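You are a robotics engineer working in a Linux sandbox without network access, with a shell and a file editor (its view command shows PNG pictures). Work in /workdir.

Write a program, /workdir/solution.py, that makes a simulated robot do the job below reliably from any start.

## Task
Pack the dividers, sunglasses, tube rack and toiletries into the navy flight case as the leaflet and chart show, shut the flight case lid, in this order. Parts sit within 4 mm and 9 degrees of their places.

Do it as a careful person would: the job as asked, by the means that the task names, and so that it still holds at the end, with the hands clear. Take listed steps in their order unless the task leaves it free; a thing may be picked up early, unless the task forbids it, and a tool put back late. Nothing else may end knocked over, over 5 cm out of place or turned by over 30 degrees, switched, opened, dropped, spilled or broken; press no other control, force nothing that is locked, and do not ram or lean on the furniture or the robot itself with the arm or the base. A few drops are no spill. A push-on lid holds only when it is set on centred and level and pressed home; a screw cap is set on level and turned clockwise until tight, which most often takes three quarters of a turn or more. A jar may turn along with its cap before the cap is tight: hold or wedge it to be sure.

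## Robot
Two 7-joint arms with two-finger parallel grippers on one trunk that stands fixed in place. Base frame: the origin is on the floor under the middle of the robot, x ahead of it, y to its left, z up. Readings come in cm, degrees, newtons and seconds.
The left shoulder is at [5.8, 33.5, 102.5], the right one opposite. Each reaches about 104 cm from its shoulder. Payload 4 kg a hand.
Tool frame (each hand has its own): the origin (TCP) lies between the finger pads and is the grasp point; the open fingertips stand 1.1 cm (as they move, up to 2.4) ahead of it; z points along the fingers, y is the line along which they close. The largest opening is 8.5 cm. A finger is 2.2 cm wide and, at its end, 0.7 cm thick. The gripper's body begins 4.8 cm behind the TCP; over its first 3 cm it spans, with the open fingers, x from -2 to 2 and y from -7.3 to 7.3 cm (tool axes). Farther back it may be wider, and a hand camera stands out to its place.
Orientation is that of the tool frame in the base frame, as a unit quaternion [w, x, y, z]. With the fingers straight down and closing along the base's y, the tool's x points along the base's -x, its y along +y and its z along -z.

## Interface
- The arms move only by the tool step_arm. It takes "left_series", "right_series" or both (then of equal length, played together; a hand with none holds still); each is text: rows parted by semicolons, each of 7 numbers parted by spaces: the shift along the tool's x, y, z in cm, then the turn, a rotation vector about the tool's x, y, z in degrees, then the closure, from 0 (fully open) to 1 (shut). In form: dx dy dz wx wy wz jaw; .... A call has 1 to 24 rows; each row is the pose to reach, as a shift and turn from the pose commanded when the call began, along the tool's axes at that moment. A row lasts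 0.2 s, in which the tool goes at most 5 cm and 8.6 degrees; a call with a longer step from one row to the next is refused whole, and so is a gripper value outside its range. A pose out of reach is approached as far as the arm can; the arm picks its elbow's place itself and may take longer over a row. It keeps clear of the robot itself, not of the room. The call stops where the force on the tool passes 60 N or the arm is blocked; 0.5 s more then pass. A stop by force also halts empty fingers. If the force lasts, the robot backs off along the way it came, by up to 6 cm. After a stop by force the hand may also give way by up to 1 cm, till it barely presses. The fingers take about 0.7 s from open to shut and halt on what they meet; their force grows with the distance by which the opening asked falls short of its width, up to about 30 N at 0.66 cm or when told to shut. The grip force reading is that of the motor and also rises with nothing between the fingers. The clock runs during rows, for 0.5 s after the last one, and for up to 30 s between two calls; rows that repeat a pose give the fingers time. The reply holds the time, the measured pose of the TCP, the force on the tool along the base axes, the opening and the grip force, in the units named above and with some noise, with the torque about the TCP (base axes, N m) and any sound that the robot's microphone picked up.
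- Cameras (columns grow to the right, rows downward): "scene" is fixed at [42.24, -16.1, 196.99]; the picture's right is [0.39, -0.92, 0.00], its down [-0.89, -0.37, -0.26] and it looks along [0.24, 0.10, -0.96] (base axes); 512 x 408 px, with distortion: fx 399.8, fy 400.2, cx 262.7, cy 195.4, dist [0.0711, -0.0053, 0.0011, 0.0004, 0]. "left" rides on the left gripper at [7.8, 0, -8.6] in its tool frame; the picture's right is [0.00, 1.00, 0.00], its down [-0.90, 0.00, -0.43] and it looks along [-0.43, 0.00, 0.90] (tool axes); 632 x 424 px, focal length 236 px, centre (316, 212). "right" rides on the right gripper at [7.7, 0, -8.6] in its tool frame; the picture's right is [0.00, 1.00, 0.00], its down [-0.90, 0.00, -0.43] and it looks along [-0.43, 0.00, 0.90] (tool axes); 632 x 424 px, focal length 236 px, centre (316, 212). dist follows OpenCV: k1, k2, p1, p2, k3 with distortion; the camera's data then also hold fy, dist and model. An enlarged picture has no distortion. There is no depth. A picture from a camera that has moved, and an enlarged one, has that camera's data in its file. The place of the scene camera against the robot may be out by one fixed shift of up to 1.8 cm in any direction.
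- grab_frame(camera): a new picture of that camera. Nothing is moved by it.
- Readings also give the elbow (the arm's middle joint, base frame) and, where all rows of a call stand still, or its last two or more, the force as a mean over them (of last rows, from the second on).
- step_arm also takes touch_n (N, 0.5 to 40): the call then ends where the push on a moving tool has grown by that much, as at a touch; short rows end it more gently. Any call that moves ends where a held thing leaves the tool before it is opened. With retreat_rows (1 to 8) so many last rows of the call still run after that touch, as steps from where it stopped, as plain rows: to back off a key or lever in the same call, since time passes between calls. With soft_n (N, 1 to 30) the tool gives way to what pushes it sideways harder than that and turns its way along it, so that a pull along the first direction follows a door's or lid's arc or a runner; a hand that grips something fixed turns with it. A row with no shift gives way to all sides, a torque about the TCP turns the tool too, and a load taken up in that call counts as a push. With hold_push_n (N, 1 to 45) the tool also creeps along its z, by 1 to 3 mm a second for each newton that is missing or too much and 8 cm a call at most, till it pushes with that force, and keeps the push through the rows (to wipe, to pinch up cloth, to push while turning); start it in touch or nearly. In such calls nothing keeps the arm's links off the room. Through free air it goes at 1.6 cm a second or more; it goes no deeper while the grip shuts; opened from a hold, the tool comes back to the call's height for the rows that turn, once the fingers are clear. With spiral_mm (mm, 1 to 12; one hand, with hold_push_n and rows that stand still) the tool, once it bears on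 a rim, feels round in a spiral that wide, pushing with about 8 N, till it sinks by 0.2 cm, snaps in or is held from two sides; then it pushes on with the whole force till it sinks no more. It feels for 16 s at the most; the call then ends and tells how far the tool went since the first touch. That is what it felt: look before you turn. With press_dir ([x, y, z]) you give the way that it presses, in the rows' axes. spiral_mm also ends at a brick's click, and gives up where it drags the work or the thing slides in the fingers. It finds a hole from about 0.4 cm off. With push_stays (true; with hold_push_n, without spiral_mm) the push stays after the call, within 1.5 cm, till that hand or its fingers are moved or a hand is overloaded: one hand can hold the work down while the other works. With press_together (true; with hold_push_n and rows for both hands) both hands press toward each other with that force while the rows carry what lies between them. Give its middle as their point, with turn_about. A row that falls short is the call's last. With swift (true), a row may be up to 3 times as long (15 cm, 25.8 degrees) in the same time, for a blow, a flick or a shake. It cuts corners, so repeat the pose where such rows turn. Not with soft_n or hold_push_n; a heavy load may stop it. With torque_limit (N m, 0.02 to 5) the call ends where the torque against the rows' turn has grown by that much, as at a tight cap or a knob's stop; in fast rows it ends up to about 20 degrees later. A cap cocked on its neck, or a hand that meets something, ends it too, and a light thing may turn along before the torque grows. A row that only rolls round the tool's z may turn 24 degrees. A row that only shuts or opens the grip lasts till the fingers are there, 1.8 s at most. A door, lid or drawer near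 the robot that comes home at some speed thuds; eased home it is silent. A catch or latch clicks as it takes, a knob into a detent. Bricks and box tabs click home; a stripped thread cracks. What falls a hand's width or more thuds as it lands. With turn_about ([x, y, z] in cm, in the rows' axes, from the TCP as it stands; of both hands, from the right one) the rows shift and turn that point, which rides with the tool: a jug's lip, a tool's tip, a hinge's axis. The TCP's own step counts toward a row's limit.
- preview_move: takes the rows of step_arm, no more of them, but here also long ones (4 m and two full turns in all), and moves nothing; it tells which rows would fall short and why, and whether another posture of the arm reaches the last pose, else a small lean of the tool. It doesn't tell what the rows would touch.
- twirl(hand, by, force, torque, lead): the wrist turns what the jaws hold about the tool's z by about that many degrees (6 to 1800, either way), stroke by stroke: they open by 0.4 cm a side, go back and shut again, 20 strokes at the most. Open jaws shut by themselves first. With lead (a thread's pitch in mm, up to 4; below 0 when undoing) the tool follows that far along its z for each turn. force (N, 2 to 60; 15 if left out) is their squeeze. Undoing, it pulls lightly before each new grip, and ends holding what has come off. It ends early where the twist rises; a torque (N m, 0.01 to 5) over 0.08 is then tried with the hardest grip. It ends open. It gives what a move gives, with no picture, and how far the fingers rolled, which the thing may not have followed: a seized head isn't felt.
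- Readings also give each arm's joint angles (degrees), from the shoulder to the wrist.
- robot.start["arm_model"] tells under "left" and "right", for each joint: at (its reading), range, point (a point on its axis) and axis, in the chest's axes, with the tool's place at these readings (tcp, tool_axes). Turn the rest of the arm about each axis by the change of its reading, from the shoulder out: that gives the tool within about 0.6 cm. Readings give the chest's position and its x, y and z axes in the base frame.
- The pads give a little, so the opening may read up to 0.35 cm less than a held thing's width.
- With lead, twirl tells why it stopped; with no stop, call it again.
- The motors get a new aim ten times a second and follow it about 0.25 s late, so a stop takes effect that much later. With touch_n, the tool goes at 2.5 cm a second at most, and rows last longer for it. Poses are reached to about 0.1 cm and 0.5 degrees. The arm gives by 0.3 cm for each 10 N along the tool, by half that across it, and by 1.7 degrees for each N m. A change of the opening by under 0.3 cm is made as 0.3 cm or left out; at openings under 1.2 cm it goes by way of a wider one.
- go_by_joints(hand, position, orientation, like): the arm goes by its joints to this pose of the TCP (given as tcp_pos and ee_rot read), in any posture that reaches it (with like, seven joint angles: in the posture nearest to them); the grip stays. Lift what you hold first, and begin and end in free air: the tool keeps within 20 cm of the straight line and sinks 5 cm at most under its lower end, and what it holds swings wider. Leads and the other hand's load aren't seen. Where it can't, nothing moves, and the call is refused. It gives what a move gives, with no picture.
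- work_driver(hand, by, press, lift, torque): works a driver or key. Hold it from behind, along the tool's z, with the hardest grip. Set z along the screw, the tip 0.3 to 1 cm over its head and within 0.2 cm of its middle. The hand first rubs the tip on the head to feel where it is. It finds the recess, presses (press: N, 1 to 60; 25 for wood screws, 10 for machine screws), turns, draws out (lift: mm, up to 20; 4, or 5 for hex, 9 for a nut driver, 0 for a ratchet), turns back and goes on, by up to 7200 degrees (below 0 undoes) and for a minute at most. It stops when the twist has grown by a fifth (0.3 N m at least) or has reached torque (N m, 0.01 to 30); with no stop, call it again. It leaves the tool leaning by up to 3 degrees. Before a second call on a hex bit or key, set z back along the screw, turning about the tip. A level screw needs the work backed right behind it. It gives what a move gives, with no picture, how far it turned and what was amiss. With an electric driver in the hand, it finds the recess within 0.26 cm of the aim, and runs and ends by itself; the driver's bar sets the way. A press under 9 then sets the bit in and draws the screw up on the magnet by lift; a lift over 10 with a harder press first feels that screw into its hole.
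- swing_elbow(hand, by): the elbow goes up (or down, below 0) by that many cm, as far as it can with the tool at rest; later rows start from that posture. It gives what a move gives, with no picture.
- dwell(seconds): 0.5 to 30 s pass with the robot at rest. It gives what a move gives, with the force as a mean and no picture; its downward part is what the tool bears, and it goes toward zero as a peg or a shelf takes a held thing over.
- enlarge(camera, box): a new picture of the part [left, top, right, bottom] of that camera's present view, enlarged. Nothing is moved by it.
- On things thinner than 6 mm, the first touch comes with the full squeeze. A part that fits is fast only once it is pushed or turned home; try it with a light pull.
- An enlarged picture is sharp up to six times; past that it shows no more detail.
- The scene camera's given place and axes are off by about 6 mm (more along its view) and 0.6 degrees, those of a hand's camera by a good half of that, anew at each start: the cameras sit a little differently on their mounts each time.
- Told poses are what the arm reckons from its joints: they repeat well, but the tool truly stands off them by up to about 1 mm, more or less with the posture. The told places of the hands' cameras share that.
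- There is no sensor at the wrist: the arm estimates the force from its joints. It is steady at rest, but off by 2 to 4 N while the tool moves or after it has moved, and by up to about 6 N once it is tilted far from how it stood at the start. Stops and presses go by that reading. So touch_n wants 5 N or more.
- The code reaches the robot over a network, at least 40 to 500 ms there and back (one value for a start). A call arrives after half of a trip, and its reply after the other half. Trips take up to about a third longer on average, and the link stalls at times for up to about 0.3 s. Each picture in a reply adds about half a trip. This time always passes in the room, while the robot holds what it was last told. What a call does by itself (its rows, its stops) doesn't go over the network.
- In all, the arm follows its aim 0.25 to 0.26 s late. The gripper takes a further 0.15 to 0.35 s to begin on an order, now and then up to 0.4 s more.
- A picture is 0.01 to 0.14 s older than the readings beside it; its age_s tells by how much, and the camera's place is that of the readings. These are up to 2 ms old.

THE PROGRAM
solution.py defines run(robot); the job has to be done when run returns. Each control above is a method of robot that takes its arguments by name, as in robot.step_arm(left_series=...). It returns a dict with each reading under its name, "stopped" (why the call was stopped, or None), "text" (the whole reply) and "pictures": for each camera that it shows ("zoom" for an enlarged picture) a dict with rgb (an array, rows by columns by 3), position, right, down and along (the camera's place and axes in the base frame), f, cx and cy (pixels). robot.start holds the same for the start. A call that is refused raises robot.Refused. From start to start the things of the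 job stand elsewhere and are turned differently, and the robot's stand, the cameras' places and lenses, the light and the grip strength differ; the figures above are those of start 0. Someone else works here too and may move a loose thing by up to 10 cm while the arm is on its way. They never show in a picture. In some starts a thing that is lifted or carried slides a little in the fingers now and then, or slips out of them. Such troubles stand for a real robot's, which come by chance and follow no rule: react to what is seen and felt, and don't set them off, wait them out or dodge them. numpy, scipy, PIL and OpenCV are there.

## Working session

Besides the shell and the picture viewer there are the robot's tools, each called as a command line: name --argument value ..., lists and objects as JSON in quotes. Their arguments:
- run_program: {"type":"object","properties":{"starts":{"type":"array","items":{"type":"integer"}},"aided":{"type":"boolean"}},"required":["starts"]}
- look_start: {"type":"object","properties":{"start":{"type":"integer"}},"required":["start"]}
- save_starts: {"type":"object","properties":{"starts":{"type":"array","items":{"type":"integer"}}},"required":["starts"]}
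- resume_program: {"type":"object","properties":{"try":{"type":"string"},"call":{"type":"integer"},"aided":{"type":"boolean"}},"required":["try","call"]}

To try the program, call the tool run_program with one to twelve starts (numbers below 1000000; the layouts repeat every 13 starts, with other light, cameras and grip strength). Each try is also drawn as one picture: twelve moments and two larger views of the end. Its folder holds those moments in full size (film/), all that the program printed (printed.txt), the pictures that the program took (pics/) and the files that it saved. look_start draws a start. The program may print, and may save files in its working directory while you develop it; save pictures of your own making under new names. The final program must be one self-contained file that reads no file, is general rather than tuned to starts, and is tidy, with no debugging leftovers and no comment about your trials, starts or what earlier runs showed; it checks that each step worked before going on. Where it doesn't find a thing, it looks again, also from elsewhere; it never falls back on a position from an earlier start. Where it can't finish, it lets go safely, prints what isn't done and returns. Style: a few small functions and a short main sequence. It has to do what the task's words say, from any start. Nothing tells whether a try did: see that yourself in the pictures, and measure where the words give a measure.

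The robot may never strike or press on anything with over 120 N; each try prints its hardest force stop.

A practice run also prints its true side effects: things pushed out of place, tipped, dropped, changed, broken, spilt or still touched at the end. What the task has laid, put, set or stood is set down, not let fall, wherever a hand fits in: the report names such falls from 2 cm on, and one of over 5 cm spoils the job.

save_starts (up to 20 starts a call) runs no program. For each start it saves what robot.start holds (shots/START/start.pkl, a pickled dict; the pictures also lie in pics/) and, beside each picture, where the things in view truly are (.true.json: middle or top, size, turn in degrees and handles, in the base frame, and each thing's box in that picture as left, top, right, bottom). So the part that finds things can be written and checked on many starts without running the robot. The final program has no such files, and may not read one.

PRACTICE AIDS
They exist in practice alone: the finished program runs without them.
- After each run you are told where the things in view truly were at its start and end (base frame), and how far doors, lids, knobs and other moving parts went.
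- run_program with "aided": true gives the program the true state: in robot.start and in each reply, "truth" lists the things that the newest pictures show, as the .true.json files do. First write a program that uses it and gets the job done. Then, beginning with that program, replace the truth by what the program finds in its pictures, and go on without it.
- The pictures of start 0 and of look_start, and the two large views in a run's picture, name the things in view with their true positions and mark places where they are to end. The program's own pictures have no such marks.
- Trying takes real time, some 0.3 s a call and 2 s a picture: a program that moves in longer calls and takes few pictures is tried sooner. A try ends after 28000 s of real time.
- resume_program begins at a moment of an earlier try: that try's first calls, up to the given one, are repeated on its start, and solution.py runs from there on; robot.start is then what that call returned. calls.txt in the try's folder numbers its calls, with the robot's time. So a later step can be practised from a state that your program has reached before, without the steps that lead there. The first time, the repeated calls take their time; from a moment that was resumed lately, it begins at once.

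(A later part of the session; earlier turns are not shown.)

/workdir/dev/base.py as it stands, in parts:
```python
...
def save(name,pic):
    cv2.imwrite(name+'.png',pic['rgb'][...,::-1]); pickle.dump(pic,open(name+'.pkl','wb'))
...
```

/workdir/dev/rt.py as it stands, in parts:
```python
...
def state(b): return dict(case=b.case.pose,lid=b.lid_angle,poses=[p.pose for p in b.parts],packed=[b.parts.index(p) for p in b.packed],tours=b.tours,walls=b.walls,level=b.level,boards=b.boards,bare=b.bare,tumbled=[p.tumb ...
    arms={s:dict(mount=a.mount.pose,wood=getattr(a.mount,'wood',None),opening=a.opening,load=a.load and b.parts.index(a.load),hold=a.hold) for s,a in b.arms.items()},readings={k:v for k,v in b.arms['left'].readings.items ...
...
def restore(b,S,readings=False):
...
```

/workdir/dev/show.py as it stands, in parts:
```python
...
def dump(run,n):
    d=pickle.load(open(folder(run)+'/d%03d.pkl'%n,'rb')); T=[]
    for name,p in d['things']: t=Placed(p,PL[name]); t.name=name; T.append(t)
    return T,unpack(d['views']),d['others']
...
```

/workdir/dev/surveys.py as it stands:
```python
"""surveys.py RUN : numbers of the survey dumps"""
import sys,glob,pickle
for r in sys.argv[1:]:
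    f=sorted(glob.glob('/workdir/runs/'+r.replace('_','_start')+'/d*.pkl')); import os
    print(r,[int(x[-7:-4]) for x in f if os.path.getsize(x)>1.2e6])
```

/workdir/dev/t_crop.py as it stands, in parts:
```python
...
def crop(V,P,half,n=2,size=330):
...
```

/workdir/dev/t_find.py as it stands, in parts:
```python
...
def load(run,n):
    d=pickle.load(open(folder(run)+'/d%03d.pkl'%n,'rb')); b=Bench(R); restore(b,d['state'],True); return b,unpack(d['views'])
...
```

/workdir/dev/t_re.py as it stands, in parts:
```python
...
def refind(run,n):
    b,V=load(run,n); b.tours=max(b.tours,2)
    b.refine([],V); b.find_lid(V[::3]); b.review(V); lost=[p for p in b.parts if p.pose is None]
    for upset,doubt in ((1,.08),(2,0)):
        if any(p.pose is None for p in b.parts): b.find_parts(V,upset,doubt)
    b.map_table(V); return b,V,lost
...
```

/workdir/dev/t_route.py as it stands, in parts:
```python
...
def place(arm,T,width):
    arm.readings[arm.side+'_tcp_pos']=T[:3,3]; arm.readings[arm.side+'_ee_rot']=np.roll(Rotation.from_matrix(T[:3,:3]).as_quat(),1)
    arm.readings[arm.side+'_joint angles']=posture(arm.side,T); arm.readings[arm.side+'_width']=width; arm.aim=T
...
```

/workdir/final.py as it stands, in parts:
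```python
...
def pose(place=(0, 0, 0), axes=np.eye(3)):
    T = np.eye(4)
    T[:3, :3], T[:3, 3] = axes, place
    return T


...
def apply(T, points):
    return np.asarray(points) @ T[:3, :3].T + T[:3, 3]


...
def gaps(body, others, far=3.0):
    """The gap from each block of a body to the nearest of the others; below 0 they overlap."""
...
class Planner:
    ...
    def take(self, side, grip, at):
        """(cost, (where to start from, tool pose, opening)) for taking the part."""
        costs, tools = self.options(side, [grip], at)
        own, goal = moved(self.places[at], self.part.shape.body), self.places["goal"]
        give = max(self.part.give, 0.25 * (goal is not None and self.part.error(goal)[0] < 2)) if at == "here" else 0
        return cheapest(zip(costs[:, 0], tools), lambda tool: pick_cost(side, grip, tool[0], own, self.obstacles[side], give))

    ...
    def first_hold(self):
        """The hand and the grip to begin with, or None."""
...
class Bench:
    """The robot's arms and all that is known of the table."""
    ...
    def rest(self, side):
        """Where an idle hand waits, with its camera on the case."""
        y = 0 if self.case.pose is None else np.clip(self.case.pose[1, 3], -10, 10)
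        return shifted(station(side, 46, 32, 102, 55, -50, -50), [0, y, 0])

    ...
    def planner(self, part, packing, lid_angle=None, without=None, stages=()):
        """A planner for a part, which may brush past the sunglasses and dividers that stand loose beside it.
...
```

run_program --starts '[162,163,164,165,166,167,168,169,170,171,172,173]' --aided true

```text
start 162: the program ran to its end; ended at 1470 s after 745 calls; force stops 0; side effects: none; picture: runs/041_start162/film.png
truly, at the start (base frame, cm): tan divider middle [54.5, 11.0, 75.5], turned -85.0 degrees; tan divider middle [53.2, 43.7, 75.5], turned 51.0 degrees; tan divider middle [65.9, 33.2, 76.1], turned -98.0 degrees; folded white sunglasses middle [76.2, 31.8, 77.1], turned -98.0 degrees; folded green sunglasses middle [72.6, 31.8, 77.1], turned -98.0 degrees; folded yellow sunglasses middle [85.5, 35.9, 76.9], turned -59.0 degrees; cream tube rack middle [71.0, -17.7, 76.0], turned -90.0 degrees; sun cream tube middle [61.1, -34.9, 78.4], turned 51.0 degrees; night cream tube middle [52.5, -3.7, 78.1], turned 58.0 degrees; foot cream tube middle [83.7, -18.1, 78.4], turned -77.0 degrees; face wash tube middle [82.4, -38.5, 78.1], turned -58.0 degrees; hand gel bottle middle [69.8, -41.2, 77.7], turned -85.0 degrees; perfume roller middle [70.6, -28.3, 77.6], turned 115.0 degrees; lip balm stick middle [66.5, -34.6, 77.2], turned -36.0 degrees; eye drop bottle middle [90.3, -45.2, 77.0], turned 61.0 degrees; mint tin middle [56.7, -22.5, 75.3], turned -131.0 degrees
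truly, at the end (base frame, cm): tan divider middle [54.5, 11.0, 75.5], turned -85.0 degrees; tan divider middle [53.2, 43.7, 75.5], turned 51.0 degrees; tan divider middle [65.9, 33.2, 76.1], turned -98.0 degrees; folded white sunglasses middle [76.2, 31.8, 77.1], turned -98.0 degrees; folded green sunglasses middle [72.6, 31.8, 77.1], turned -98.0 degrees; folded yellow sunglasses middle [85.5, 35.9, 76.9], turned -59.0 degrees; cream tube rack middle [68.1, -3.1, 76.5], turned -90.0 degrees; sun cream tube middle [74.7, -0.4, 78.8], turned 92.0 degrees; night cream tube middle [74.7, -5.9, 78.5], turned 88.0 degrees; foot cream tube middle [70.3, -0.4, 78.8], turned -90.0 degrees; face wash tube middle [70.3, -5.9, 78.5], turned 90.0 degrees; hand gel bottle middle [65.8, -0.3, 78.2], turned 32.0 degrees; perfume roller middle [65.9, -6.0, 78.1], turned -45.0 degrees; lip balm stick middle [66.5, -34.6, 77.2], turned -36.0 degrees; eye drop bottle middle [90.3, -45.2, 77.0], turned 61.0 degrees; mint tin middle [56.7, -22.5, 75.3], turned -131.0 degrees
Looking again: DROP sun cream. Looking again: DROP foot cream. Looking again: DROP perfume. All is done caught 0 real 1742 cpu 235 MB 253

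start 163: the program ran to its end; ended at 1638 s after 819 calls; force stops 0; side effects: none; picture: runs/041_start163/film.png
truly, at the start (base frame, cm): tan divider middle [52.0, 37.7, 76.0], turned 59.0 degrees; tan divider middle [71.3, 23.4, 75.5], turned -180.0 degrees; tan divider middle [65.8, 35.1, 76.1], turned -87.0 degrees; folded white sunglasses middle [76.1, 35.7, 77.1], turned -87.0 degrees; folded green sunglasses middle [70.9, 35.4, 77.1], turned -87.0 degrees; folded yellow sunglasses middle [87.7, 40.7, 75.4], turned 59.0 degrees; cream tube rack middle [71.1, -15.6, 76.0], turned -87.0 degrees; sun cream tube middle [68.4, -46.4, 78.4], turned -135.0 degrees; night cream tube middle [67.7, -27.2, 78.1], turned 162.0 degrees; foot cream tube middle [69.5, -35.1, 78.4], turned 133.0 degrees; face wash tube middle [83.8, -24.8, 78.1], turned 16.0 degrees; hand gel bottle middle [60.6, -26.6, 77.7], turned -23.0 degrees; perfume roller middle [58.6, -33.1, 77.6], turned 83.0 degrees; lip balm stick middle [74.8, -37.2, 77.2], turned 18.0 degrees; eye drop bottle middle [55.1, -25.5, 77.0], turned -110.0 degrees; mint tin middle [55.4, -16.6, 75.3], turned 61.0 degrees
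truly, at the end (base frame, cm): tan divider middle [52.0, 37.7, 76.0], turned 59.0 degrees; tan divider middle [71.3, 23.4, 75.5], turned -180.0 degrees; tan divider middle [65.8, 35.1, 76.1], turned -87.0 degrees; folded white sunglasses middle [76.1, 35.7, 77.1], turned -87.0 degrees; folded green sunglasses middle [70.9, 35.4, 77.1], turned -87.0 degrees; folded yellow sunglasses middle [87.7, 40.7, 75.4], turned 59.0 degrees; cream tube rack middle [68.0, -3.2, 76.5], turned -90.0 degrees; sun cream tube middle [74.6, -0.3, 78.8], turned -91.0 degrees; night cream tube middle [74.6, -6.0, 78.5], turned -93.0 degrees; foot cream tube middle [70.3, -0.5, 78.8], turned 90.0 degrees; face wash tube middle [70.2, -6.1, 78.5], turned 90.0 degrees; hand gel bottle middle [65.9, -0.5, 78.2], turned 174.0 degrees; perfume roller middle [58.6, -33.1, 77.6], turned 83.0 degrees; lip balm stick middle [74.8, -37.2, 77.2], turned 18.0 degrees; eye drop bottle middle [55.1, -25.5, 77.0], turned -110.0 degrees; mint tin middle [55.4, -16.6, 75.3], turned 61.0 degrees
Looking again: DROP sun cream. Looking again: DROP night cream. Looking again: the face wash slipped in the fingers. Looking again: DROP hand gel. All is done caught 0 real 2122 cpu 332 MB 254

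start 164: the program ran to its end; ended at 2033 s after 975 calls; force stops 0; side effects: none; picture: runs/041_start164/film.png
truly, at the start (base frame, cm): tan divider middle [53.9, 28.3, 76.1], turned -91.0 degrees; tan divider middle [59.1, 28.2, 76.1], turned -91.0 degrees; tan divider middle [57.6, 16.9, 75.5], turned 3.0 degrees; folded white sunglasses middle [87.0, 24.6, 76.5], turned -111.0 degrees; folded green sunglasses middle [69.4, 28.0, 77.1], turned -91.0 degrees; folded yellow sunglasses middle [76.4, 33.5, 77.1], turned -92.0 degrees; cream tube rack middle [73.9, -21.3, 76.0], turned -92.0 degrees; sun cream tube middle [61.5, -41.9, 78.4], turned -147.0 degrees; night cream tube middle [70.5, -44.4, 78.1], turned -61.0 degrees; foot cream tube middle [86.7, -30.8, 78.4], turned -78.0 degrees; face wash tube middle [71.7, -52.1, 78.1], turned 85.0 degrees; hand gel bottle middle [52.1, -15.5, 77.7], turned -25.0 degrees; perfume roller middle [85.5, -38.3, 77.6], turned 157.0 degrees; lip balm stick middle [64.0, -48.8, 77.2], turned 114.0 degrees; eye drop bottle middle [53.9, -5.9, 77.0], turned -117.0 degrees; mint tin middle [56.6, -28.1, 75.3], turned -98.0 degrees
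truly, at the end (base frame, cm): tan divider middle [53.9, 28.3, 76.1], turned -91.0 degrees; tan divider middle [59.1, 28.2, 76.1], turned -91.0 degrees; tan divider middle [57.6, 16.9, 75.5], turned 3.0 degrees; folded white sunglasses middle [87.0, 24.6, 76.5], turned -111.0 degrees; folded green sunglasses middle [69.4, 28.0, 77.1], turned -91.0 degrees; folded yellow sunglasses middle [76.4, 33.5, 77.1], turned -92.0 degrees; cream tube rack middle [68.1, -8.2, 76.5], turned -90.0 degrees; sun cream tube middle [74.7, -5.3, 78.8], turned 90.0 degrees; night cream tube middle [74.7, -11.0, 78.5], turned 92.0 degrees; foot cream tube middle [71.0, -9.7, 77.0], turned 115.0 degrees; face wash tube middle [71.7, -52.1, 78.1], turned 85.0 degrees; hand gel bottle middle [52.1, -15.5, 77.7], turned -25.0 degrees; perfume roller middle [85.5, -38.3, 77.6], turned 157.0 degrees; lip balm stick middle [64.0, -48.8, 77.2], turned 114.0 degrees; eye drop bottle middle [53.9, -5.9, 77.0], turned -117.0 degrees; mint tin middle [56.6, -28.1, 75.3], turned -98.0 degrees
Looking again: DROP sun cream. Looking again: DROP foot cream. Looking again: the foot cream had to be pushed within reach. Looking again: the foot cream had to be pushed within reach. Looking again: the foot cream had to be pushed within reach. Looking again: the foot cream had to be pushed within reach. Looking again: the foot cream had to be pushed within reach. Looking again: the foot cream had to be pushed within reach. Not done ['foot cream', 'face wash', 'hand gel', 'perfume'] caught 0 real 2604 cpu 554 MB 255

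start 165: the program ran to its end; ended at 1929 s after 1158 calls; force stops 0; side effects: none; picture: runs/041_start165/film.png
truly, at the start (base frame, cm): tan divider middle [55.0, 32.0, 76.1], turned -90.0 degrees; tan divider middle [60.1, 39.6, 76.1], turned 90.0 degrees; tan divider middle [51.1, 28.4, 75.5], turned -93.0 degrees; folded white sunglasses middle [76.2, 27.2, 77.1], turned -83.0 degrees; folded green sunglasses middle [73.1, 41.6, 76.8], turned 133.0 degrees; folded yellow sunglasses middle [88.7, 25.8, 76.5], turned -95.0 degrees; cream tube rack middle [71.5, -18.5, 76.0], turned 99.0 degrees; sun cream tube middle [54.0, -13.7, 78.4], turned 126.0 degrees; night cream tube middle [69.5, -28.6, 78.1], turned 82.0 degrees; foot cream tube middle [68.8, -34.6, 78.4], turned 107.0 degrees; face wash tube middle [73.9, -35.3, 78.1], turned 122.0 degrees; hand gel bottle middle [83.6, -39.2, 77.7], turned -4.0 degrees; perfume roller middle [64.6, -40.7, 77.6], turned -2.0 degrees; lip balm stick middle [90.3, -17.4, 77.2], turned 0.0 degrees; eye drop bottle middle [52.8, -41.6, 77.0], turned -69.0 degrees; mint tin middle [54.5, -24.5, 75.3], turned -105.0 degrees
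truly, at the end (base frame, cm): tan divider middle [55.0, 32.0, 76.1], turned -90.0 degrees; tan divider middle [60.1, 39.6, 76.1], turned 90.0 degrees; tan divider middle [51.1, 28.4, 75.5], turned -93.0 degrees; folded white sunglasses middle [76.2, 27.2, 77.1], turned -83.0 degrees; folded green sunglasses middle [73.1, 41.6, 76.8], turned 133.0 degrees; folded yellow sunglasses middle [88.7, 25.8, 76.5], turned -95.0 degrees; cream tube rack middle [68.1, -3.0, 76.5], turned 90.0 degrees; sun cream tube middle [74.7, -0.3, 78.8], turned -91.0 degrees; night cream tube middle [74.7, -5.9, 78.5], turned 83.0 degrees; foot cream tube middle [70.3, -0.3, 78.8], turned -86.0 degrees; face wash tube middle [70.6, -6.4, 78.7], turned 81.0 degrees; hand gel bottle middle [65.9, -0.3, 78.2], turned -113.0 degrees; perfume roller middle [67.9, -5.0, 78.1], turned 98.0 degrees; lip balm stick middle [90.3, -17.4, 77.2], turned 0.0 degrees; eye drop bottle middle [52.8, -41.6, 77.0], turned -69.0 degrees; mint tin middle [54.5, -24.5, 75.3], turned -105.0 degrees
Looking again: DROP foot cream. Looking again: the foot cream slipped in the fingers. Looking again: DROP hand gel. Looking again: the perfume slipped in the fingers. Looking again: the perfume slipped in the fingers. Looking again: DROP perfume. Looking again: the fingers do not get hold of the perfume. Looking again: the fingers do not get hold of the perfume. Not done ['face wash', 'perfume'] caught 0 real 2071 cpu 302 MB 241

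start 166: the program ran to its end; ended at 1770 s after 926 calls; force stops 0; side effects: none; picture: runs/041_start166/film.png
truly, at the start (base frame, cm): tan divider middle [52.1, 30.5, 76.1], turned 61.0 degrees; tan divider middle [60.2, 27.0, 76.1], turned -90.0 degrees; tan divider middle [54.8, 8.9, 75.5], turned 90.0 degrees; folded white sunglasses middle [71.8, 41.4, 76.5], turned -12.0 degrees; folded green sunglasses middle [70.3, 24.4, 77.1], turned 95.0 degrees; folded yellow sunglasses middle [89.9, 22.1, 76.5], turned 55.0 degrees; cream tube rack middle [73.7, -24.6, 76.0], turned -90.0 degrees; sun cream tube middle [68.5, -42.3, 78.4], turned 26.0 degrees; night cream tube middle [55.9, -32.2, 78.1], turned 52.0 degrees; foot cream tube middle [66.4, -48.8, 78.4], turned -140.0 degrees; face wash tube middle [84.7, -40.0, 78.1], turned -136.0 degrees; hand gel bottle middle [85.5, -47.2, 77.7], turned -166.0 degrees; perfume roller middle [72.3, -50.3, 77.6], turned 46.0 degrees; eye drop bottle middle [58.9, -27.0, 77.0], turned -164.0 degrees; mint tin middle [75.4, -36.7, 75.3], turned -5.0 degrees; earplug pot middle [57.3, -39.0, 75.5], turned 125.0 degrees
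truly, at the end (base frame, cm): tan divider middle [52.1, 30.5, 76.1], turned 61.0 degrees; tan divider middle [60.2, 27.0, 76.1], turned -90.0 degrees; tan divider middle [54.8, 8.9, 75.5], turned 90.0 degrees; folded white sunglasses middle [71.8, 41.4, 76.5], turned -12.0 degrees; folded green sunglasses middle [70.3, 24.4, 77.1], turned 95.0 degrees; folded yellow sunglasses middle [89.9, 22.1, 76.5], turned 55.0 degrees; cream tube rack middle [68.1, -8.2, 76.5], turned -90.0 degrees; sun cream tube middle [74.7, -5.4, 78.8], turned 91.0 degrees; night cream tube middle [74.8, -11.0, 78.5], turned 92.0 degrees; foot cream tube middle [70.3, -5.4, 78.8], turned 90.0 degrees; face wash tube middle [72.6, -6.3, 78.2], turned -22.0 degrees; hand gel bottle middle [85.5, -47.2, 77.7], turned -166.0 degrees; perfume roller middle [72.3, -50.3, 77.6], turned 46.0 degrees; lip balm stick middle [94.2, -8.5, 77.2], turned 136.0 degrees; eye drop bottle middle [58.9, -27.0, 77.0], turned -164.0 degrees; mint tin middle [75.4, -36.7, 75.3], turned -5.0 degrees
Looking again: DROP sun cream. Looking again: DROP face wash. Looking again: the face wash does not come to sit in its place. Looking again: the face wash does not come to sit in its place. Looking again: the face wash does not come to sit in its place. Looking again: the face wash does not come to sit in its place. Looking again: the face wash does not come to sit in its place. Looking again: the face wash does not come to sit in its place. Not done ['face wash', 'hand gel'] caught 0 real 2169 cpu 410 MB 238

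start 167: the program ran to its end; ended at 2454 s after 1156 calls; force stops 0; side effects: none; picture: runs/041_start167/film.png
truly, at the start (base frame, cm): tan divider middle [56.0, 41.0, 76.1], turned -91.0 degrees; tan divider middle [51.0, 41.6, 75.5], turned 96.0 degrees; tan divider middle [66.4, 40.9, 76.1], turned -91.0 degrees; folded white sunglasses middle [76.8, 40.8, 77.1], turned -91.0 degrees; folded green sunglasses middle [72.1, 43.3, 77.1], turned -97.0 degrees; folded yellow sunglasses middle [82.0, 40.7, 77.1], turned -91.0 degrees; cream tube rack middle [82.1, -13.3, 76.0], turned 92.0 degrees; sun cream tube middle [83.9, -25.3, 78.4], turned 52.0 degrees; night cream tube middle [71.1, -34.9, 78.1], turned -83.0 degrees; foot cream tube middle [77.3, -33.8, 78.4], turned -63.0 degrees; face wash tube middle [55.4, -20.3, 78.1], turned -133.0 degrees; hand gel bottle middle [64.4, -12.7, 77.7], turned 171.0 degrees; perfume roller middle [66.3, -22.9, 77.6], turned 28.0 degrees; lip balm stick middle [71.7, -28.9, 77.2], turned 137.0 degrees; eye drop bottle middle [66.0, -28.4, 77.0], turned 104.0 degrees; mint tin middle [52.9, -8.8, 75.3], turned 78.0 degrees
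truly, at the end (base frame, cm): tan divider middle [56.0, 41.0, 76.1], turned -91.0 degrees; tan divider middle [51.0, 41.6, 75.5], turned 96.0 degrees; tan divider middle [66.4, 40.9, 76.1], turned -91.0 degrees; folded white sunglasses middle [76.8, 40.8, 77.1], turned -91.0 degrees; folded green sunglasses middle [72.1, 43.3, 77.1], turned -97.0 degrees; folded yellow sunglasses middle [82.0, 40.7, 77.1], turned -91.0 degrees; cream tube rack middle [68.6, 1.8, 76.5], turned 90.0 degrees; sun cream tube middle [75.3, 4.7, 78.8], turned -90.0 degrees; night cream tube middle [75.3, -0.9, 78.5], turned 90.0 degrees; foot cream tube middle [70.9, 4.6, 78.8], turned 92.0 degrees; face wash tube middle [71.0, -1.0, 78.5], turned -89.0 degrees; hand gel bottle middle [66.4, 4.7, 78.2], turned -11.0 degrees; perfume roller middle [66.5, -0.9, 78.1], turned 69.0 degrees; lip balm stick middle [71.7, -28.9, 77.2], turned 137.0 degrees; eye drop bottle middle [66.0, -28.4, 77.0], turned 104.0 degrees; mint tin middle [52.9, -8.8, 75.3], turned 78.0 degrees
Looking again: the sun cream slipped in the fingers. Looking again: DROP sun cream. Looking again: the sun cream is not to be seen. Looking again: the sun cream is not to be seen. Looking again: the sun cream is not to be seen. Looking again: DROP face wash. Looking again: DROP perfume. All is done caught 0 real 2693 cpu 541 MB 260

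start 168: the program ran to its end; ended at 1226 s after 685 calls; force stops 0; side effects: none; picture: runs/041_start168/film.png
truly, at the start (base frame, cm): tan divider middle [55.3, 20.3, 76.1], turned -79.0 degrees; tan divider middle [60.4, 21.3, 76.1], turned -79.0 degrees; tan divider middle [66.2, 18.7, 76.1], turned 101.0 degrees; folded white sunglasses middle [75.7, 24.3, 77.1], turned -79.0 degrees; folded green sunglasses middle [73.2, 18.8, 77.1], turned -77.0 degrees; folded yellow sunglasses middle [87.6, 27.6, 75.4], turned 61.0 degrees; cream tube rack middle [72.8, -28.6, 76.0], turned -88.0 degrees; sun cream tube middle [62.9, -51.0, 78.4], turned 60.0 degrees; night cream tube middle [53.1, -27.4, 78.1], turned 179.0 degrees; foot cream tube middle [76.8, -52.3, 78.4], turned -153.0 degrees; face wash tube middle [92.2, -18.3, 78.1], turned -57.0 degrees; hand gel bottle middle [50.5, -37.7, 77.7], turned -3.0 degrees; perfume roller middle [58.6, -28.8, 77.6], turned -167.0 degrees; lip balm stick middle [64.9, -38.8, 77.2], turned 40.0 degrees; eye drop bottle middle [63.8, -45.0, 77.0], turned 175.0 degrees; mint tin middle [77.1, -42.4, 75.3], turned -55.0 degrees
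truly, at the end (base frame, cm): tan divider middle [55.3, 20.3, 76.1], turned -79.0 degrees; tan divider middle [60.4, 21.3, 76.1], turned -79.0 degrees; tan divider middle [66.2, 18.7, 76.1], turned 101.0 degrees; folded white sunglasses middle [75.7, 24.3, 77.1], turned -79.0 degrees; folded green sunglasses middle [73.2, 18.8, 77.1], turned -77.0 degrees; folded yellow sunglasses middle [87.6, 27.6, 75.4], turned 61.0 degrees; cream tube rack middle [68.0, -13.0, 76.5], turned -90.0 degrees; sun cream tube middle [74.6, -10.3, 78.8], turned 90.0 degrees; night cream tube middle [74.6, -15.9, 78.5], turned -89.0 degrees; foot cream tube middle [70.2, -10.3, 78.8], turned -90.0 degrees; face wash tube middle [70.2, -15.8, 78.5], turned -90.0 degrees; hand gel bottle middle [65.9, -10.2, 78.2], turned 27.0 degrees; perfume roller middle [58.6, -28.8, 77.6], turned -167.0 degrees; lip balm stick middle [64.9, -38.8, 77.2], turned 40.0 degrees; eye drop bottle middle [63.8, -45.0, 77.0], turned 175.0 degrees; mint tin middle [77.1, -42.4, 75.3], turned -55.0 degrees
Looking again: DROP sun cream. Looking again: DROP night cream. Looking again: DROP hand gel. All is done caught 0 real 1482 cpu 197 MB 255

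start 169: the program ran to its end; ended at 2035 s after 1176 calls; force stops 0; side effects: none; picture: runs/041_start169/film.png
truly, at the start (base frame, cm): tan divider middle [56.1, 32.3, 76.1], turned -92.0 degrees; tan divider middle [50.3, 33.3, 75.5], turned 104.0 degrees; tan divider middle [66.5, 32.0, 76.1], turned -92.0 degrees; folded white sunglasses middle [53.3, 14.0, 76.5], turned -100.0 degrees; folded green sunglasses middle [71.6, 31.9, 77.1], turned -92.0 degrees; folded yellow sunglasses middle [83.5, 36.2, 76.9], turned 163.0 degrees; cream tube rack middle [77.6, -18.8, 76.0], turned -95.0 degrees; sun cream tube middle [53.9, -35.3, 78.4], turned 4.0 degrees; night cream tube middle [56.6, -19.8, 78.1], turned 118.0 degrees; foot cream tube middle [93.1, -36.1, 78.4], turned -179.0 degrees; face wash tube middle [89.1, -31.1, 78.1], turned 69.0 degrees; hand gel bottle middle [61.6, -36.4, 77.7], turned 165.0 degrees; perfume roller middle [60.9, -30.3, 77.6], turned 24.0 degrees; lip balm stick middle [65.3, -17.7, 77.2], turned -99.0 degrees; eye drop bottle middle [70.4, -29.3, 77.0], turned -74.0 degrees; mint tin middle [62.7, -45.9, 75.3], turned -16.0 degrees
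truly, at the end (base frame, cm): tan divider middle [56.1, 32.3, 76.1], turned -92.0 degrees; tan divider middle [50.3, 33.3, 75.5], turned 104.0 degrees; tan divider middle [66.5, 32.0, 76.1], turned -92.0 degrees; folded white sunglasses middle [53.3, 14.0, 76.5], turned -100.0 degrees; folded green sunglasses middle [71.6, 31.9, 77.1], turned -92.0 degrees; folded yellow sunglasses middle [83.5, 36.2, 76.9], turned 163.0 degrees; cream tube rack middle [68.1, -3.0, 76.5], turned -90.0 degrees; sun cream tube middle [74.7, -0.3, 78.8], turned 88.0 degrees; night cream tube middle [74.7, -5.8, 78.5], turned 86.0 degrees; foot cream tube middle [70.3, -0.3, 78.8], turned -90.0 degrees; face wash tube middle [70.4, -5.9, 78.5], turned 90.0 degrees; hand gel bottle middle [65.9, -0.1, 78.2], turned -103.0 degrees; perfume roller middle [65.9, -5.8, 78.1], turned 72.0 degrees; lip balm stick middle [65.3, -17.7, 77.2], turned -99.0 degrees; eye drop bottle middle [70.4, -29.3, 77.0], turned -74.0 degrees; mint tin middle [62.7, -45.9, 75.3], turned -16.0 degrees
Looking again: DROP foot cream. Looking again: DROP face wash. Looking again: the face wash had to be pushed within reach. Looking again: the face wash had to be pushed within reach. Looking again: DROP perfume. Looking again: the perfume cannot be set down in its place. All is done caught 5 real 2121 cpu 273 MB 239

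start 170: the program ran to its end; ended at 1483 s after 887 calls; force stops 0; side effects: none; picture: runs/041_start170/film.png
truly, at the start (base frame, cm): tan divider middle [56.9, 46.7, 76.1], turned -96.0 degrees; tan divider middle [62.0, 46.1, 76.1], turned -96.0 degrees; tan divider middle [67.2, 45.6, 76.1], turned -96.0 degrees; folded white sunglasses middle [77.2, 35.7, 76.9], turned 16.0 degrees; folded green sunglasses middle [52.2, 25.2, 76.5], turned -63.0 degrees; folded yellow sunglasses middle [88.2, 46.5, 75.0], turned 81.0 degrees; cream tube rack middle [74.7, -7.0, 76.0], turned -92.0 degrees; sun cream tube middle [81.4, -15.9, 78.4], turned 100.0 degrees; night cream tube middle [75.2, -20.4, 78.1], turned -128.0 degrees; foot cream tube middle [87.8, -9.4, 78.4], turned 21.0 degrees; face wash tube middle [65.8, -27.4, 78.1], turned 156.0 degrees; hand gel bottle middle [60.3, -18.2, 77.7], turned 128.0 degrees; perfume roller middle [67.7, -18.1, 77.6], turned -15.0 degrees; lip balm stick middle [80.1, -25.3, 77.2], turned -101.0 degrees; eye drop bottle middle [76.5, -35.8, 77.0], turned -83.0 degrees; mint tin middle [53.5, 7.6, 75.3], turned 1.0 degrees
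truly, at the end (base frame, cm): tan divider middle [56.9, 46.7, 76.1], turned -96.0 degrees; tan divider middle [62.0, 46.1, 76.1], turned -96.0 degrees; tan divider middle [67.2, 45.6, 76.1], turned -96.0 degrees; folded white sunglasses middle [77.2, 35.7, 76.9], turned 16.0 degrees; folded green sunglasses middle [52.2, 25.2, 76.5], turned -63.0 degrees; folded yellow sunglasses middle [88.2, 46.5, 75.0], turned 81.0 degrees; cream tube rack middle [68.1, 6.8, 76.5], turned -90.0 degrees; sun cream tube middle [74.8, 9.6, 78.8], turned 88.0 degrees; night cream tube middle [74.8, 4.0, 78.5], turned -90.0 degrees; foot cream tube middle [70.3, 9.6, 78.8], turned 91.0 degrees; face wash tube middle [70.4, 4.0, 78.5], turned 89.0 degrees; hand gel bottle middle [66.0, 9.6, 78.2], turned 107.0 degrees; perfume roller middle [65.9, 3.9, 78.1], turned -155.0 degrees; lip balm stick middle [80.1, -25.3, 77.2], turned -101.0 degrees; eye drop bottle middle [76.5, -35.8, 77.0], turned -83.0 degrees; mint tin middle [53.5, 7.6, 75.3], turned 1.0 degrees
Looking again: DROP face wash. Looking again: the face wash cannot be set down in its place. Looking again: DROP hand gel. Looking again: DROP perfume. All is done caught 6 real 1800 cpu 244 MB 252

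start 171: the program ran to its end; ended at 1102 s after 654 calls; force stops 0; side effects: none; picture: runs/041_start171/film.png
truly, at the start (base frame, cm): tan divider middle [60.5, 41.4, 76.1], turned -90.0 degrees; tan divider middle [65.7, 41.4, 76.1], turned -90.0 degrees; tan divider middle [55.8, 44.1, 75.5], turned -94.0 degrees; folded white sunglasses middle [71.6, 45.4, 77.1], turned -95.0 degrees; folded green sunglasses middle [76.1, 41.4, 77.1], turned -90.0 degrees; folded yellow sunglasses middle [90.1, 38.9, 76.9], turned 132.0 degrees; cream tube rack middle [78.0, -7.2, 76.0], turned -90.0 degrees; sun cream tube middle [74.6, -25.3, 78.4], turned -78.0 degrees; night cream tube middle [71.3, -35.6, 78.1], turned 1.0 degrees; foot cream tube middle [91.3, -10.3, 78.4], turned 43.0 degrees; face wash tube middle [66.1, -20.1, 78.1], turned 16.0 degrees; hand gel bottle middle [85.3, -25.0, 77.7], turned 52.0 degrees; perfume roller middle [64.6, -4.4, 77.6], turned -162.0 degrees; lip balm stick middle [58.2, -3.0, 77.2], turned -30.0 degrees; eye drop bottle middle [59.0, 20.6, 77.0], turned 159.0 degrees; mint tin middle [58.7, -9.6, 75.3], turned -33.0 degrees
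truly, at the end (base frame, cm): tan divider middle [60.5, 41.4, 76.1], turned -90.0 degrees; tan divider middle [65.7, 41.4, 76.1], turned -90.0 degrees; tan divider middle [55.8, 44.1, 75.5], turned -94.0 degrees; folded white sunglasses middle [71.6, 45.4, 77.1], turned -95.0 degrees; folded green sunglasses middle [76.1, 41.4, 77.1], turned -90.0 degrees; folded yellow sunglasses middle [90.1, 38.9, 76.9], turned 132.0 degrees; cream tube rack middle [73.1, 6.9, 76.5], turned -90.0 degrees; sun cream tube middle [79.7, 9.7, 78.8], turned -90.0 degrees; night cream tube middle [79.8, 4.1, 78.5], turned 90.0 degrees; foot cream tube middle [75.4, 9.6, 78.8], turned 92.0 degrees; face wash tube middle [75.4, 4.1, 78.5], turned 89.0 degrees; hand gel bottle middle [70.9, 9.6, 78.2], turned 9.0 degrees; perfume roller middle [64.6, -4.4, 77.6], turned -162.0 degrees; lip balm stick middle [58.2, -3.0, 77.2], turned -30.0 degrees; eye drop bottle middle [59.0, 20.6, 77.0], turned 159.0 degrees; mint tin middle [58.7, -9.6, 75.3], turned -33.0 degrees
Looking again: DROP sun cream. Looking again: DROP face wash. Looking again: DROP hand gel. All is done caught 0 real 1632 cpu 253 MB 255

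start 172: the program ran to its end; ended at 1824 s after 1025 calls; force stops 0; side effects: none; picture: runs/041_start172/film.png
truly, at the start (base frame, cm): tan divider middle [49.1, 22.8, 75.5], turned -90.0 degrees; tan divider middle [59.8, 29.7, 76.1], turned -92.0 degrees; tan divider middle [65.0, 29.5, 76.1], turned -92.0 degrees; folded white sunglasses middle [75.4, 29.1, 77.1], turned -92.0 degrees; folded green sunglasses middle [70.2, 29.3, 77.1], turned -92.0 degrees; folded yellow sunglasses middle [85.2, 26.4, 75.7], turned -86.0 degrees; cream tube rack middle [94.6, -3.2, 76.0], turned 51.0 degrees; sun cream tube middle [59.6, -30.0, 78.4], turned 112.0 degrees; night cream tube middle [58.4, -38.8, 78.1], turned 80.0 degrees; foot cream tube middle [78.6, -36.8, 78.4], turned -23.0 degrees; face wash tube middle [52.2, -35.2, 78.1], turned -19.0 degrees; hand gel bottle middle [63.1, -35.9, 77.7], turned -175.0 degrees; perfume roller middle [65.7, -29.8, 77.6], turned 74.0 degrees; lip balm stick middle [78.6, -28.9, 77.2], turned -60.0 degrees; eye drop bottle middle [53.9, -26.2, 77.0], turned 72.0 degrees; mint tin middle [75.3, -17.9, 75.3], turned -32.0 degrees
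truly, at the end (base frame, cm): tan divider middle [49.1, 22.8, 75.5], turned -90.0 degrees; tan divider middle [59.8, 29.7, 76.1], turned -92.0 degrees; tan divider middle [65.0, 29.5, 76.1], turned -92.0 degrees; folded white sunglasses middle [75.4, 29.1, 77.1], turned -92.0 degrees; folded green sunglasses middle [70.2, 29.3, 77.1], turned -92.0 degrees; folded yellow sunglasses middle [85.2, 26.4, 75.7], turned -86.0 degrees; cream tube rack middle [68.1, -8.0, 76.5], turned 90.0 degrees; sun cream tube middle [74.8, -5.2, 78.8], turned 92.0 degrees; night cream tube middle [74.8, -10.8, 78.5], turned -89.0 degrees; foot cream tube middle [70.4, -5.2, 78.8], turned 89.0 degrees; face wash tube middle [70.4, -10.8, 78.5], turned 91.0 degrees; hand gel bottle middle [65.9, -5.2, 78.2], turned 92.0 degrees; perfume roller middle [65.7, -29.8, 77.6], turned 74.0 degrees; lip balm stick middle [78.6, -28.9, 77.2], turned -60.0 degrees; eye drop bottle middle [53.9, -26.2, 77.0], turned 72.0 degrees; mint tin middle [75.3, -17.9, 75.3], turned -32.0 degrees
Looking again: DROP sun cream. Looking again: DROP night cream. Looking again: the night cream had to be pushed within reach. Looking again: the fingers do not get hold of the night cream. Looking again: DROP hand gel. All is done caught 1 real 2372 cpu 451 MB 254

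start 173: the program ran to its end; ended at 1191 s after 701 calls; force stops 0; side effects: none; picture: runs/041_start173/film.png
truly, at the start (base frame, cm): tan divider middle [50.9, 26.8, 75.9], turned -103.0 degrees; tan divider middle [91.0, 37.1, 75.5], turned 99.0 degrees; tan divider middle [65.2, 34.7, 76.1], turned -87.0 degrees; folded white sunglasses middle [75.6, 35.2, 77.1], turned -87.0 degrees; folded green sunglasses middle [70.4, 34.9, 77.1], turned -87.0 degrees; folded yellow sunglasses middle [87.4, 31.0, 75.0], turned -80.0 degrees; cream tube rack middle [73.6, -11.0, 76.0], turned -84.0 degrees; sun cream tube middle [49.8, -32.7, 78.4], turned 61.0 degrees; night cream tube middle [74.2, -21.4, 78.1], turned -9.0 degrees; foot cream tube middle [55.2, -8.0, 78.4], turned -91.0 degrees; face wash tube middle [70.5, -33.9, 78.1], turned 1.0 degrees; hand gel bottle middle [52.9, 4.9, 77.7], turned -69.0 degrees; perfume roller middle [56.8, -15.6, 77.6], turned 90.0 degrees; lip balm stick middle [63.2, -42.0, 77.2], turned -1.0 degrees; eye drop bottle middle [78.4, -29.6, 77.0], turned 123.0 degrees; mint tin middle [56.8, -32.0, 75.3], turned -101.0 degrees
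truly, at the end (base frame, cm): tan divider middle [50.9, 26.8, 75.9], turned -103.0 degrees; tan divider middle [91.0, 37.1, 75.5], turned 99.0 degrees; tan divider middle [65.2, 34.7, 76.1], turned -87.0 degrees; folded white sunglasses middle [75.6, 35.2, 77.1], turned -87.0 degrees; folded green sunglasses middle [70.4, 34.9, 77.1], turned -87.0 degrees; folded yellow sunglasses middle [87.4, 31.0, 75.0], turned -80.0 degrees; cream tube rack middle [68.1, 1.8, 76.5], turned -90.0 degrees; sun cream tube middle [74.6, 4.7, 78.8], turned 89.0 degrees; night cream tube middle [74.6, -0.9, 78.5], turned -92.0 degrees; foot cream tube middle [70.2, 4.7, 78.8], turned 90.0 degrees; face wash tube middle [70.3, -1.0, 78.5], turned 91.0 degrees; hand gel bottle middle [65.9, 4.6, 78.2], turned 39.0 degrees; perfume roller middle [56.8, -15.6, 77.6], turned 90.0 degrees; lip balm stick middle [63.2, -42.0, 77.2], turned -1.0 degrees; eye drop bottle middle [78.4, -29.6, 77.0], turned 123.0 degrees; mint tin middle [56.8, -32.0, 75.3], turned -101.0 degrees
Looking again: DROP sun cream. Looking again: DROP face wash. Looking again: DROP hand gel. All is done caught 0 real 1574 cpu 247 MB 255
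```

```bash
cd /workdir; cp final_039.py solution.py; for s in 164 165 166; do echo == $s; awk '/DROP/{n=NR} {L[NR]=$0} END{for(i=1;i<=NR;i++) print L[i]}' runs/041_start$s/log.txt | tac | awk '{print} /^DROP/{exit}' | tac | grep -v "review\|^lid\|^refine\|way round\|stop stop\|missing \[\]" | head -34 | cut -c1-170; done; grep -h -A1 "^push" runs/041_start169/log.txt runs/041_start172/log.txt | cut -c1-170
```

```text
== 164
DROP foot cream [71.63 -4.51 86.12]
Looking again: DROP foot cream.
  found foot cream 2 0.51 [ 70.23 -10.02  77.22] [ 0.63  0.78 -0.05]
push foot cream True right [ 70.23 -10.02  77.22] [ 69.68 -10.33  80.79] t14 h29 r29 [1.69 1.41 0.  ]
  pushed [ 1.88  1.14 -0.34] [-0.1 -3.1  6.2]
Looking again: the foot cream had to be pushed within reach.
  found foot cream 1 0.56 [71.72 -9.34 77.  ] [ 0.24  0.96 -0.15]
push foot cream True right [71.72 -9.34 77.  ] [71.18 -9.65 80.6 ] t14 h29 r29 [-3.01 -1.09  0.  ]
  pushed [-3.04 -1.07 -1.27] [-0.1  1.3 -0.1]
Looking again: the foot cream had to be pushed within reach.
  found foot cream 1 0.51 [71.74 -9.29 77.02] [ 0.15  0.98 -0.14]
push foot cream True right [71.74 -9.29 77.02] [71.2  -9.6  80.58] t14 h29 r29 [-3.01 -1.09  0.  ]
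  pushed [-3.1  -1.13 -1.2 ] [-0.4  1.   0. ]
Looking again: the foot cream had to be pushed within reach.
  found foot cream 1 0.54 [71.63 -9.38 77.01] [ 0.24  0.96 -0.14]
push foot cream True right [71.63 -9.38 77.01] [71.09 -9.69 80.59] t14 h29 r29 [-3.01 -1.09  0.  ]
  pushed [-3.03 -1.17 -0.94] [1.2 0.1 1.9]
Looking again: the foot cream had to be pushed within reach.
  found foot cream 1 0.54 [71.05 -9.58 77.02] [ 0.23  0.96 -0.15]
push foot cream True right [71.05 -9.58 77.02] [70.51 -9.89 80.61] t14 h29 r29 [-2.07 -0.75  0.  ]
  pushed [-1.99 -0.81 -0.84] [ 0.3 -0.3  1.2]
Looking again: the foot cream had to be pushed within reach.
  found foot cream 2 0.55 [71.11 -9.59 77.01] [ 0.24  0.96 -0.14]
push foot cream True right [71.11 -9.59 77.01] [70.56 -9.9  80.61] t14 h29 r29 [-2.07 -0.75  0.  ]
  pushed [-1.95 -0.77 -0.82] [1.2 1.3 1.6]
Looking again: the foot cream had to be pushed within reach.
Not done ['foot cream', 'face wash', 'hand gel', 'perfume']
== 165
DROP perfume [64.8  -5.5  83.39]
Looking again: DROP perfume.
  found perfume 1 0.62 [67.79 -5.04 78.11] [ 0.53 -0.6   0.6 ]
  is off by 2.14 53.39
  is off by 2.14 53.39
  is off by 2.14 53.39
perfume right at [67.79 -5.04 78.11] grip [-1.37  0.    1.94] 2.4 2.5 t11 h27 r26 cost 3.07 3.0
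  confirm 0.59 [0.08 0.75] #68@1664
  MISSED [-0.41 -0.15  2.4 ]
perfume right at [67.8  -5.02 78.03] grip [-1.37  0.    1.94] 2.4 2.5 t11 h26 r25 cost 2.85 3.0
  confirm 0.58 [0.01 0.09] #69@1680
  MISSED [-0.41 -0.21  2.39]
perfume right at [67.79 -5.02 78.04] grip [-1.37  0.    1.94] 2.4 2.5 t11 h25 r25 cost 2.8 3.0
  confirm 0.59 [0.04 0.06] #70@1695
  MISSED [-0.42 -0.14  2.39]
perfume right at [67.81 -5.05 78.03] grip [-1.37  0.    1.94] 2.4 2.5 t11 h22 r24 cost 2.94 3.0
  confirm 0.58 [0.01 0.05] #71@1710
  MISSED [-0.44 -0.12  2.38]
Looking again: the fingers do not get hold of the perfume.
  is off by 1.12 5.98
perfume right at [67.83 -5.   78.12] grip [-1.37  0.    1.94] 2.4 2.5 t11 h13 r24 cost 2.61 3.0
  confirm 0.58 [0.05 0.33] #74@1875
  MISSED [-0.33 -0.09  1.61]
perfume right at [67.84 -5.02 78.07] grip [-1.37  0.    1.94] 2.4 2.5 t12 h6 r23 cost 2.89 3.0
  confirm 0.57 [0.03 0.06] #75@1890
  MISSED [-0.39 -0.04  2.22]
perfume right at [67.86 -5.04 78.06] grip [-1.37  0.    1.94] 2.4 2.5 t12 h0 r22 cost 3.16 3.0
  confirm 0.58 [0.04 0.2 ] #76@1904
  MISSED [-0.46  0.01  2.14]
perfume right at [67.9  -5.05 78.07] grip [-1.37  0.    1.94] 2.4 2.5 t12 h0 r22 cost 3.09 3.0
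  confirm 0.56 [0.05 0.3 ] #77@1918
  MISSED [-0.48  0.05  1.49]
Looking again: the fingers do not get hold of the perfume.
Not done ['face wash', 'perfume']
== 166
DROP face wash [ 72.16 -11.69  86.17]
Looking again: DROP face wash.
  found face wash 1 0.6 [72.72 -6.44 77.93] [ 0.79 -0.56  0.26]
Looking again: the face wash does not come to sit in its place.
Looking again: the face wash does not come to sit in its place.
Looking again: the face wash does not come to sit in its place.
Looking again: the face wash does not come to sit in its place.
Looking again: the face wash does not come to sit in its place.
Looking again: the face wash does not come to sit in its place.
Not done ['face wash', 'hand gel']
push face wash True left [71.51 -6.55 77.75] [70.97 -6.23 81.34] t14 h-29 r-29 [-2.2  0.   0. ]
  pushed [-2.19 -0.06 -0.15] [-1.  -3.4  1.7]
--
push face wash True left [69.9  -5.93 77.12] [69.59 -5.38 81.08] t14 h-59 r30 [-4.89  1.78  0.  ]
  pushed [-4.75  1.6  -0.24] [ 1.1 -3.7  4.7]
--
push night cream True right [73.31 -8.52 77.23] [72.99 -9.06 81.34] t14 h59 r-120 [-3.2  0.   0. ]
  pushed [-2.77 -0.2  -1.02] [6.9 1.1 2.1]
```

```bash
cd /workdir; python - <<'E'
from PIL import Image, ImageDraw
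import glob
out=Image.new('RGB',(1800,420))
for i,s in enumerate((164,165,166)):
    im=Image.open(f'runs/041_start{s}/film.png'); c=im.crop((660,600,1260,1000)); out.paste(c,(i*600,0))
out.save('v/a.png')
E
cat dev/crop.py | head -20; python dev/surveys.py 041_164 041_165 041_166
```

```text
"""crop.py RUN n x y z r : the views of a survey, cropped round a point"""
from show import *
def crops(V,P,r,things=(),n=6):
    out=[]
    for v in V:
        px,depth=v.project(np.array([P],float)); eye=v.camera[:3,3]
        if depth[0]<2 or not v.holds(px)[0]: continue
        s=v.f*r/depth[0]; im=draw(things,v,NOTHING) if things else v.rgb[...,::-1].copy()
        M=np.array([[180/s,0,180-180/s*px[0,0]],[0,180/s,180-180/s*px[0,1]]]); c=cv2.warpAffine(im,M,(360,360),flags=cv2.INTER_CUBIC)
        cv2.putText(c,'%d %s'%(V.index(v),eye.round()),(4,16),0,.5,(255,255,255),2); out.append((-unit(eye-P)[2],c))
    return [c for _,c in sorted(out,key=lambda o:o[0])[:n]]
if __name__=='__main__':
    ims=[]; a=sys.argv[1:]
    while a:
        T,V,O=dump(a[0],int(a[1])); ims+=crops(V,np.array(a[2:5],float),float(a[5]),n=4); a=a[6:]
    ims+=[ims[0]*0]*(-len(ims)%4); cv2.imwrite('/workdir/v/a.png',np.vstack([np.hstack(ims[i:i+4]) for i in range(0,len(ims),4)]))
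041_164 [1, 13, 34, 36, 38, 40, 42, 44]
041_165 [1, 25, 28, 46, 56, 60, 66, 72]
041_166 [1, 13, 40, 42, 44, 46, 48, 50]
```

```bash
cd /workdir/dev; export OMP_NUM_THREADS=1 OPENBLAS_NUM_THREADS=1; python crop.py 041_164 44 71 -9.6 77 9 041_165 66 68 -5 78 9 041_166 50 72.6 -6.3 78 9
```

```text
(no output)
```

View /workdir/v/a.png

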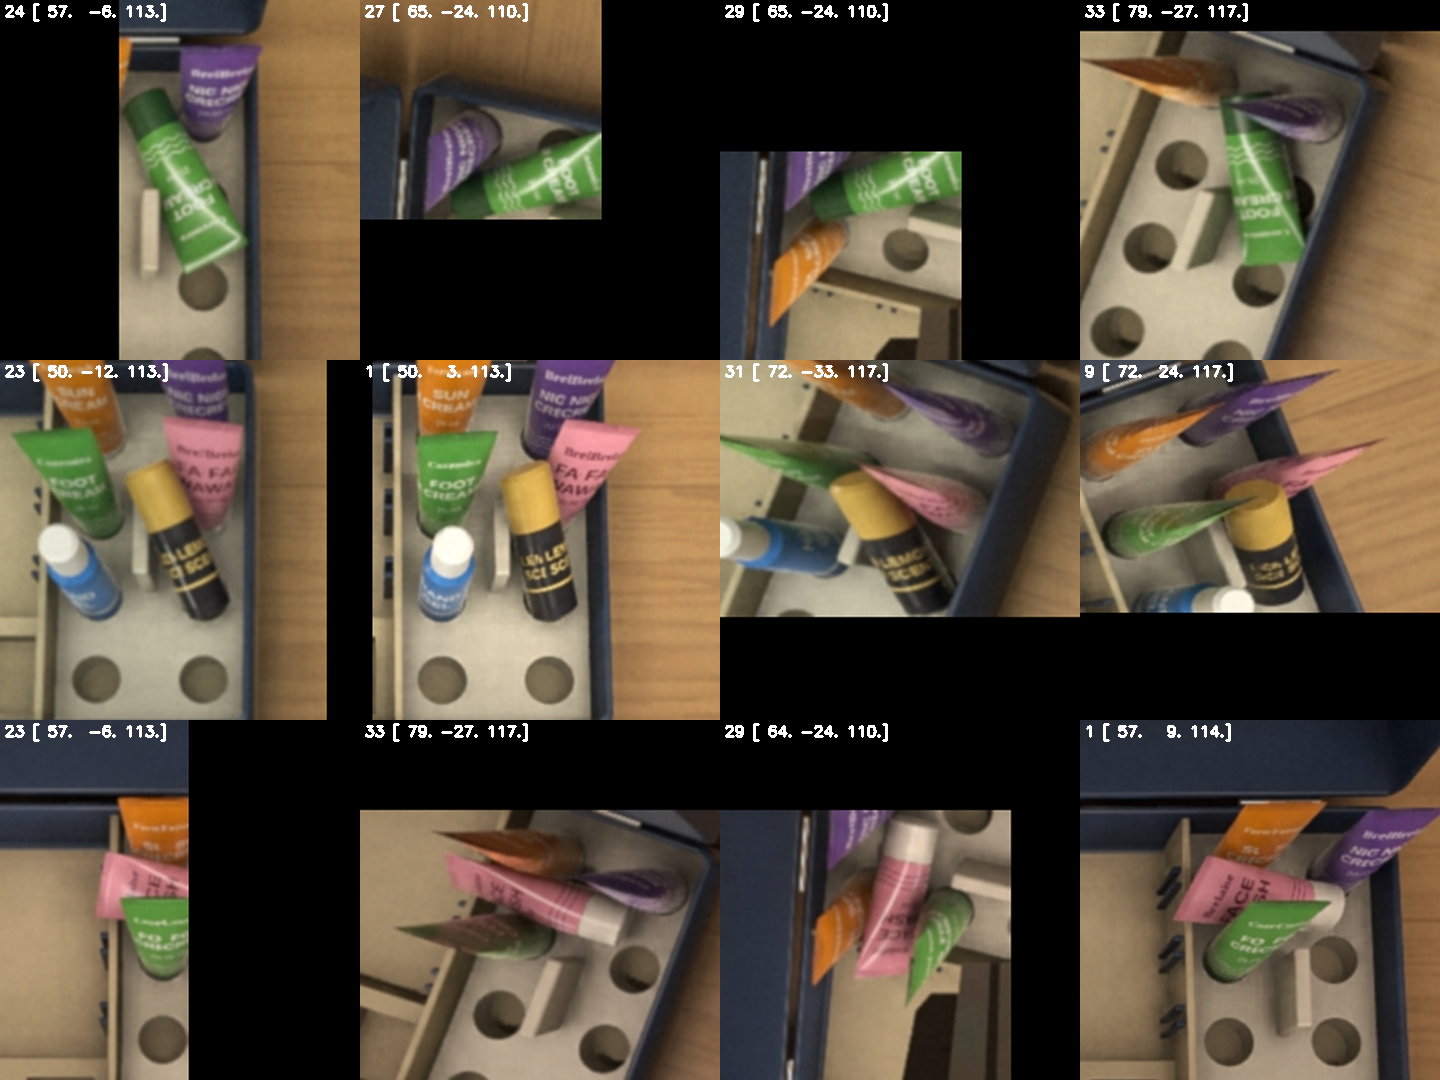

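```bash
cd /workdir/dev; export OMP_NUM_THREADS=1 OPENBLAS_NUM_THREADS=1
cat > t_x.py <<'E'
from rt import *
from t_route import R,place
import sys
S=[pickle.load(open('/workdir/runs/%s/d%03d.pkl'%k,'rb'))['state'] for k in (('041_start164',44),('041_start165',68),('041_start166',50),('038_start128',16))]
for s,i in zip(S,(9,12,10,10)):
    b=Bench(R); restore(b,s,True)
    for side in SIDES: place(b.arms[side],b.rest(side),0)
    p=b.parts[i]
    if p.pose is None: p.pose=pickle.load(open('/workdir/runs/041_start164/d036.pkl','rb'))['state']['poses'][i]
    if p.pose is None:
        import t_re,io,contextlib
        with contextlib.redirect_stdout(io.StringIO()): b,V,lost=t_re.refind('041_164',44)
        p=b.parts[i]; pickle.dump(state(b),open('cache/re_041_164_44.pkl','wb'))
    t0=time.time(); print(p.name,apply(p.pose,p.shape.centre),p.pose[:3,2])
    others=sorted([o for o in b.parts if o is not p and o.pose is not None and not o.long],key=lambda o:gaps(p.body,o.body,30.).min())[:3]
    for o in [None]+others:
        r=[]
        for p.give in (0,.3,.6):
            pl=b.planner(p,False,None,o); h=pl.first_hold(); r.append(h and round(float(pl.take(*h,'here')[0]),1))
        print('   ',o and o.name,r,o and bool(b.planner(o,False).first_hold()),'%.0fs'%(time.time()-t0))
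E
timeout 560 python t_x.py
```

```text
Traceback (most recent call last):
  File "/workdir/dev/t_x.py", line 14, in <module>
    t0=time.time(); print(p.name,apply(p.pose,p.shape.centre),p.pose[:3,2])
                                 ~~~~~^^^^^^^^^^^^^^^^^^^^^^^
  File "/workdir/src/a_geometry.py", line 44, in apply
    return np.asarray(points) @ T[:3, :3].T + T[:3, 3]
                                ~^^^^^^^^
TypeError: 'NoneType' object is not subscriptable
```

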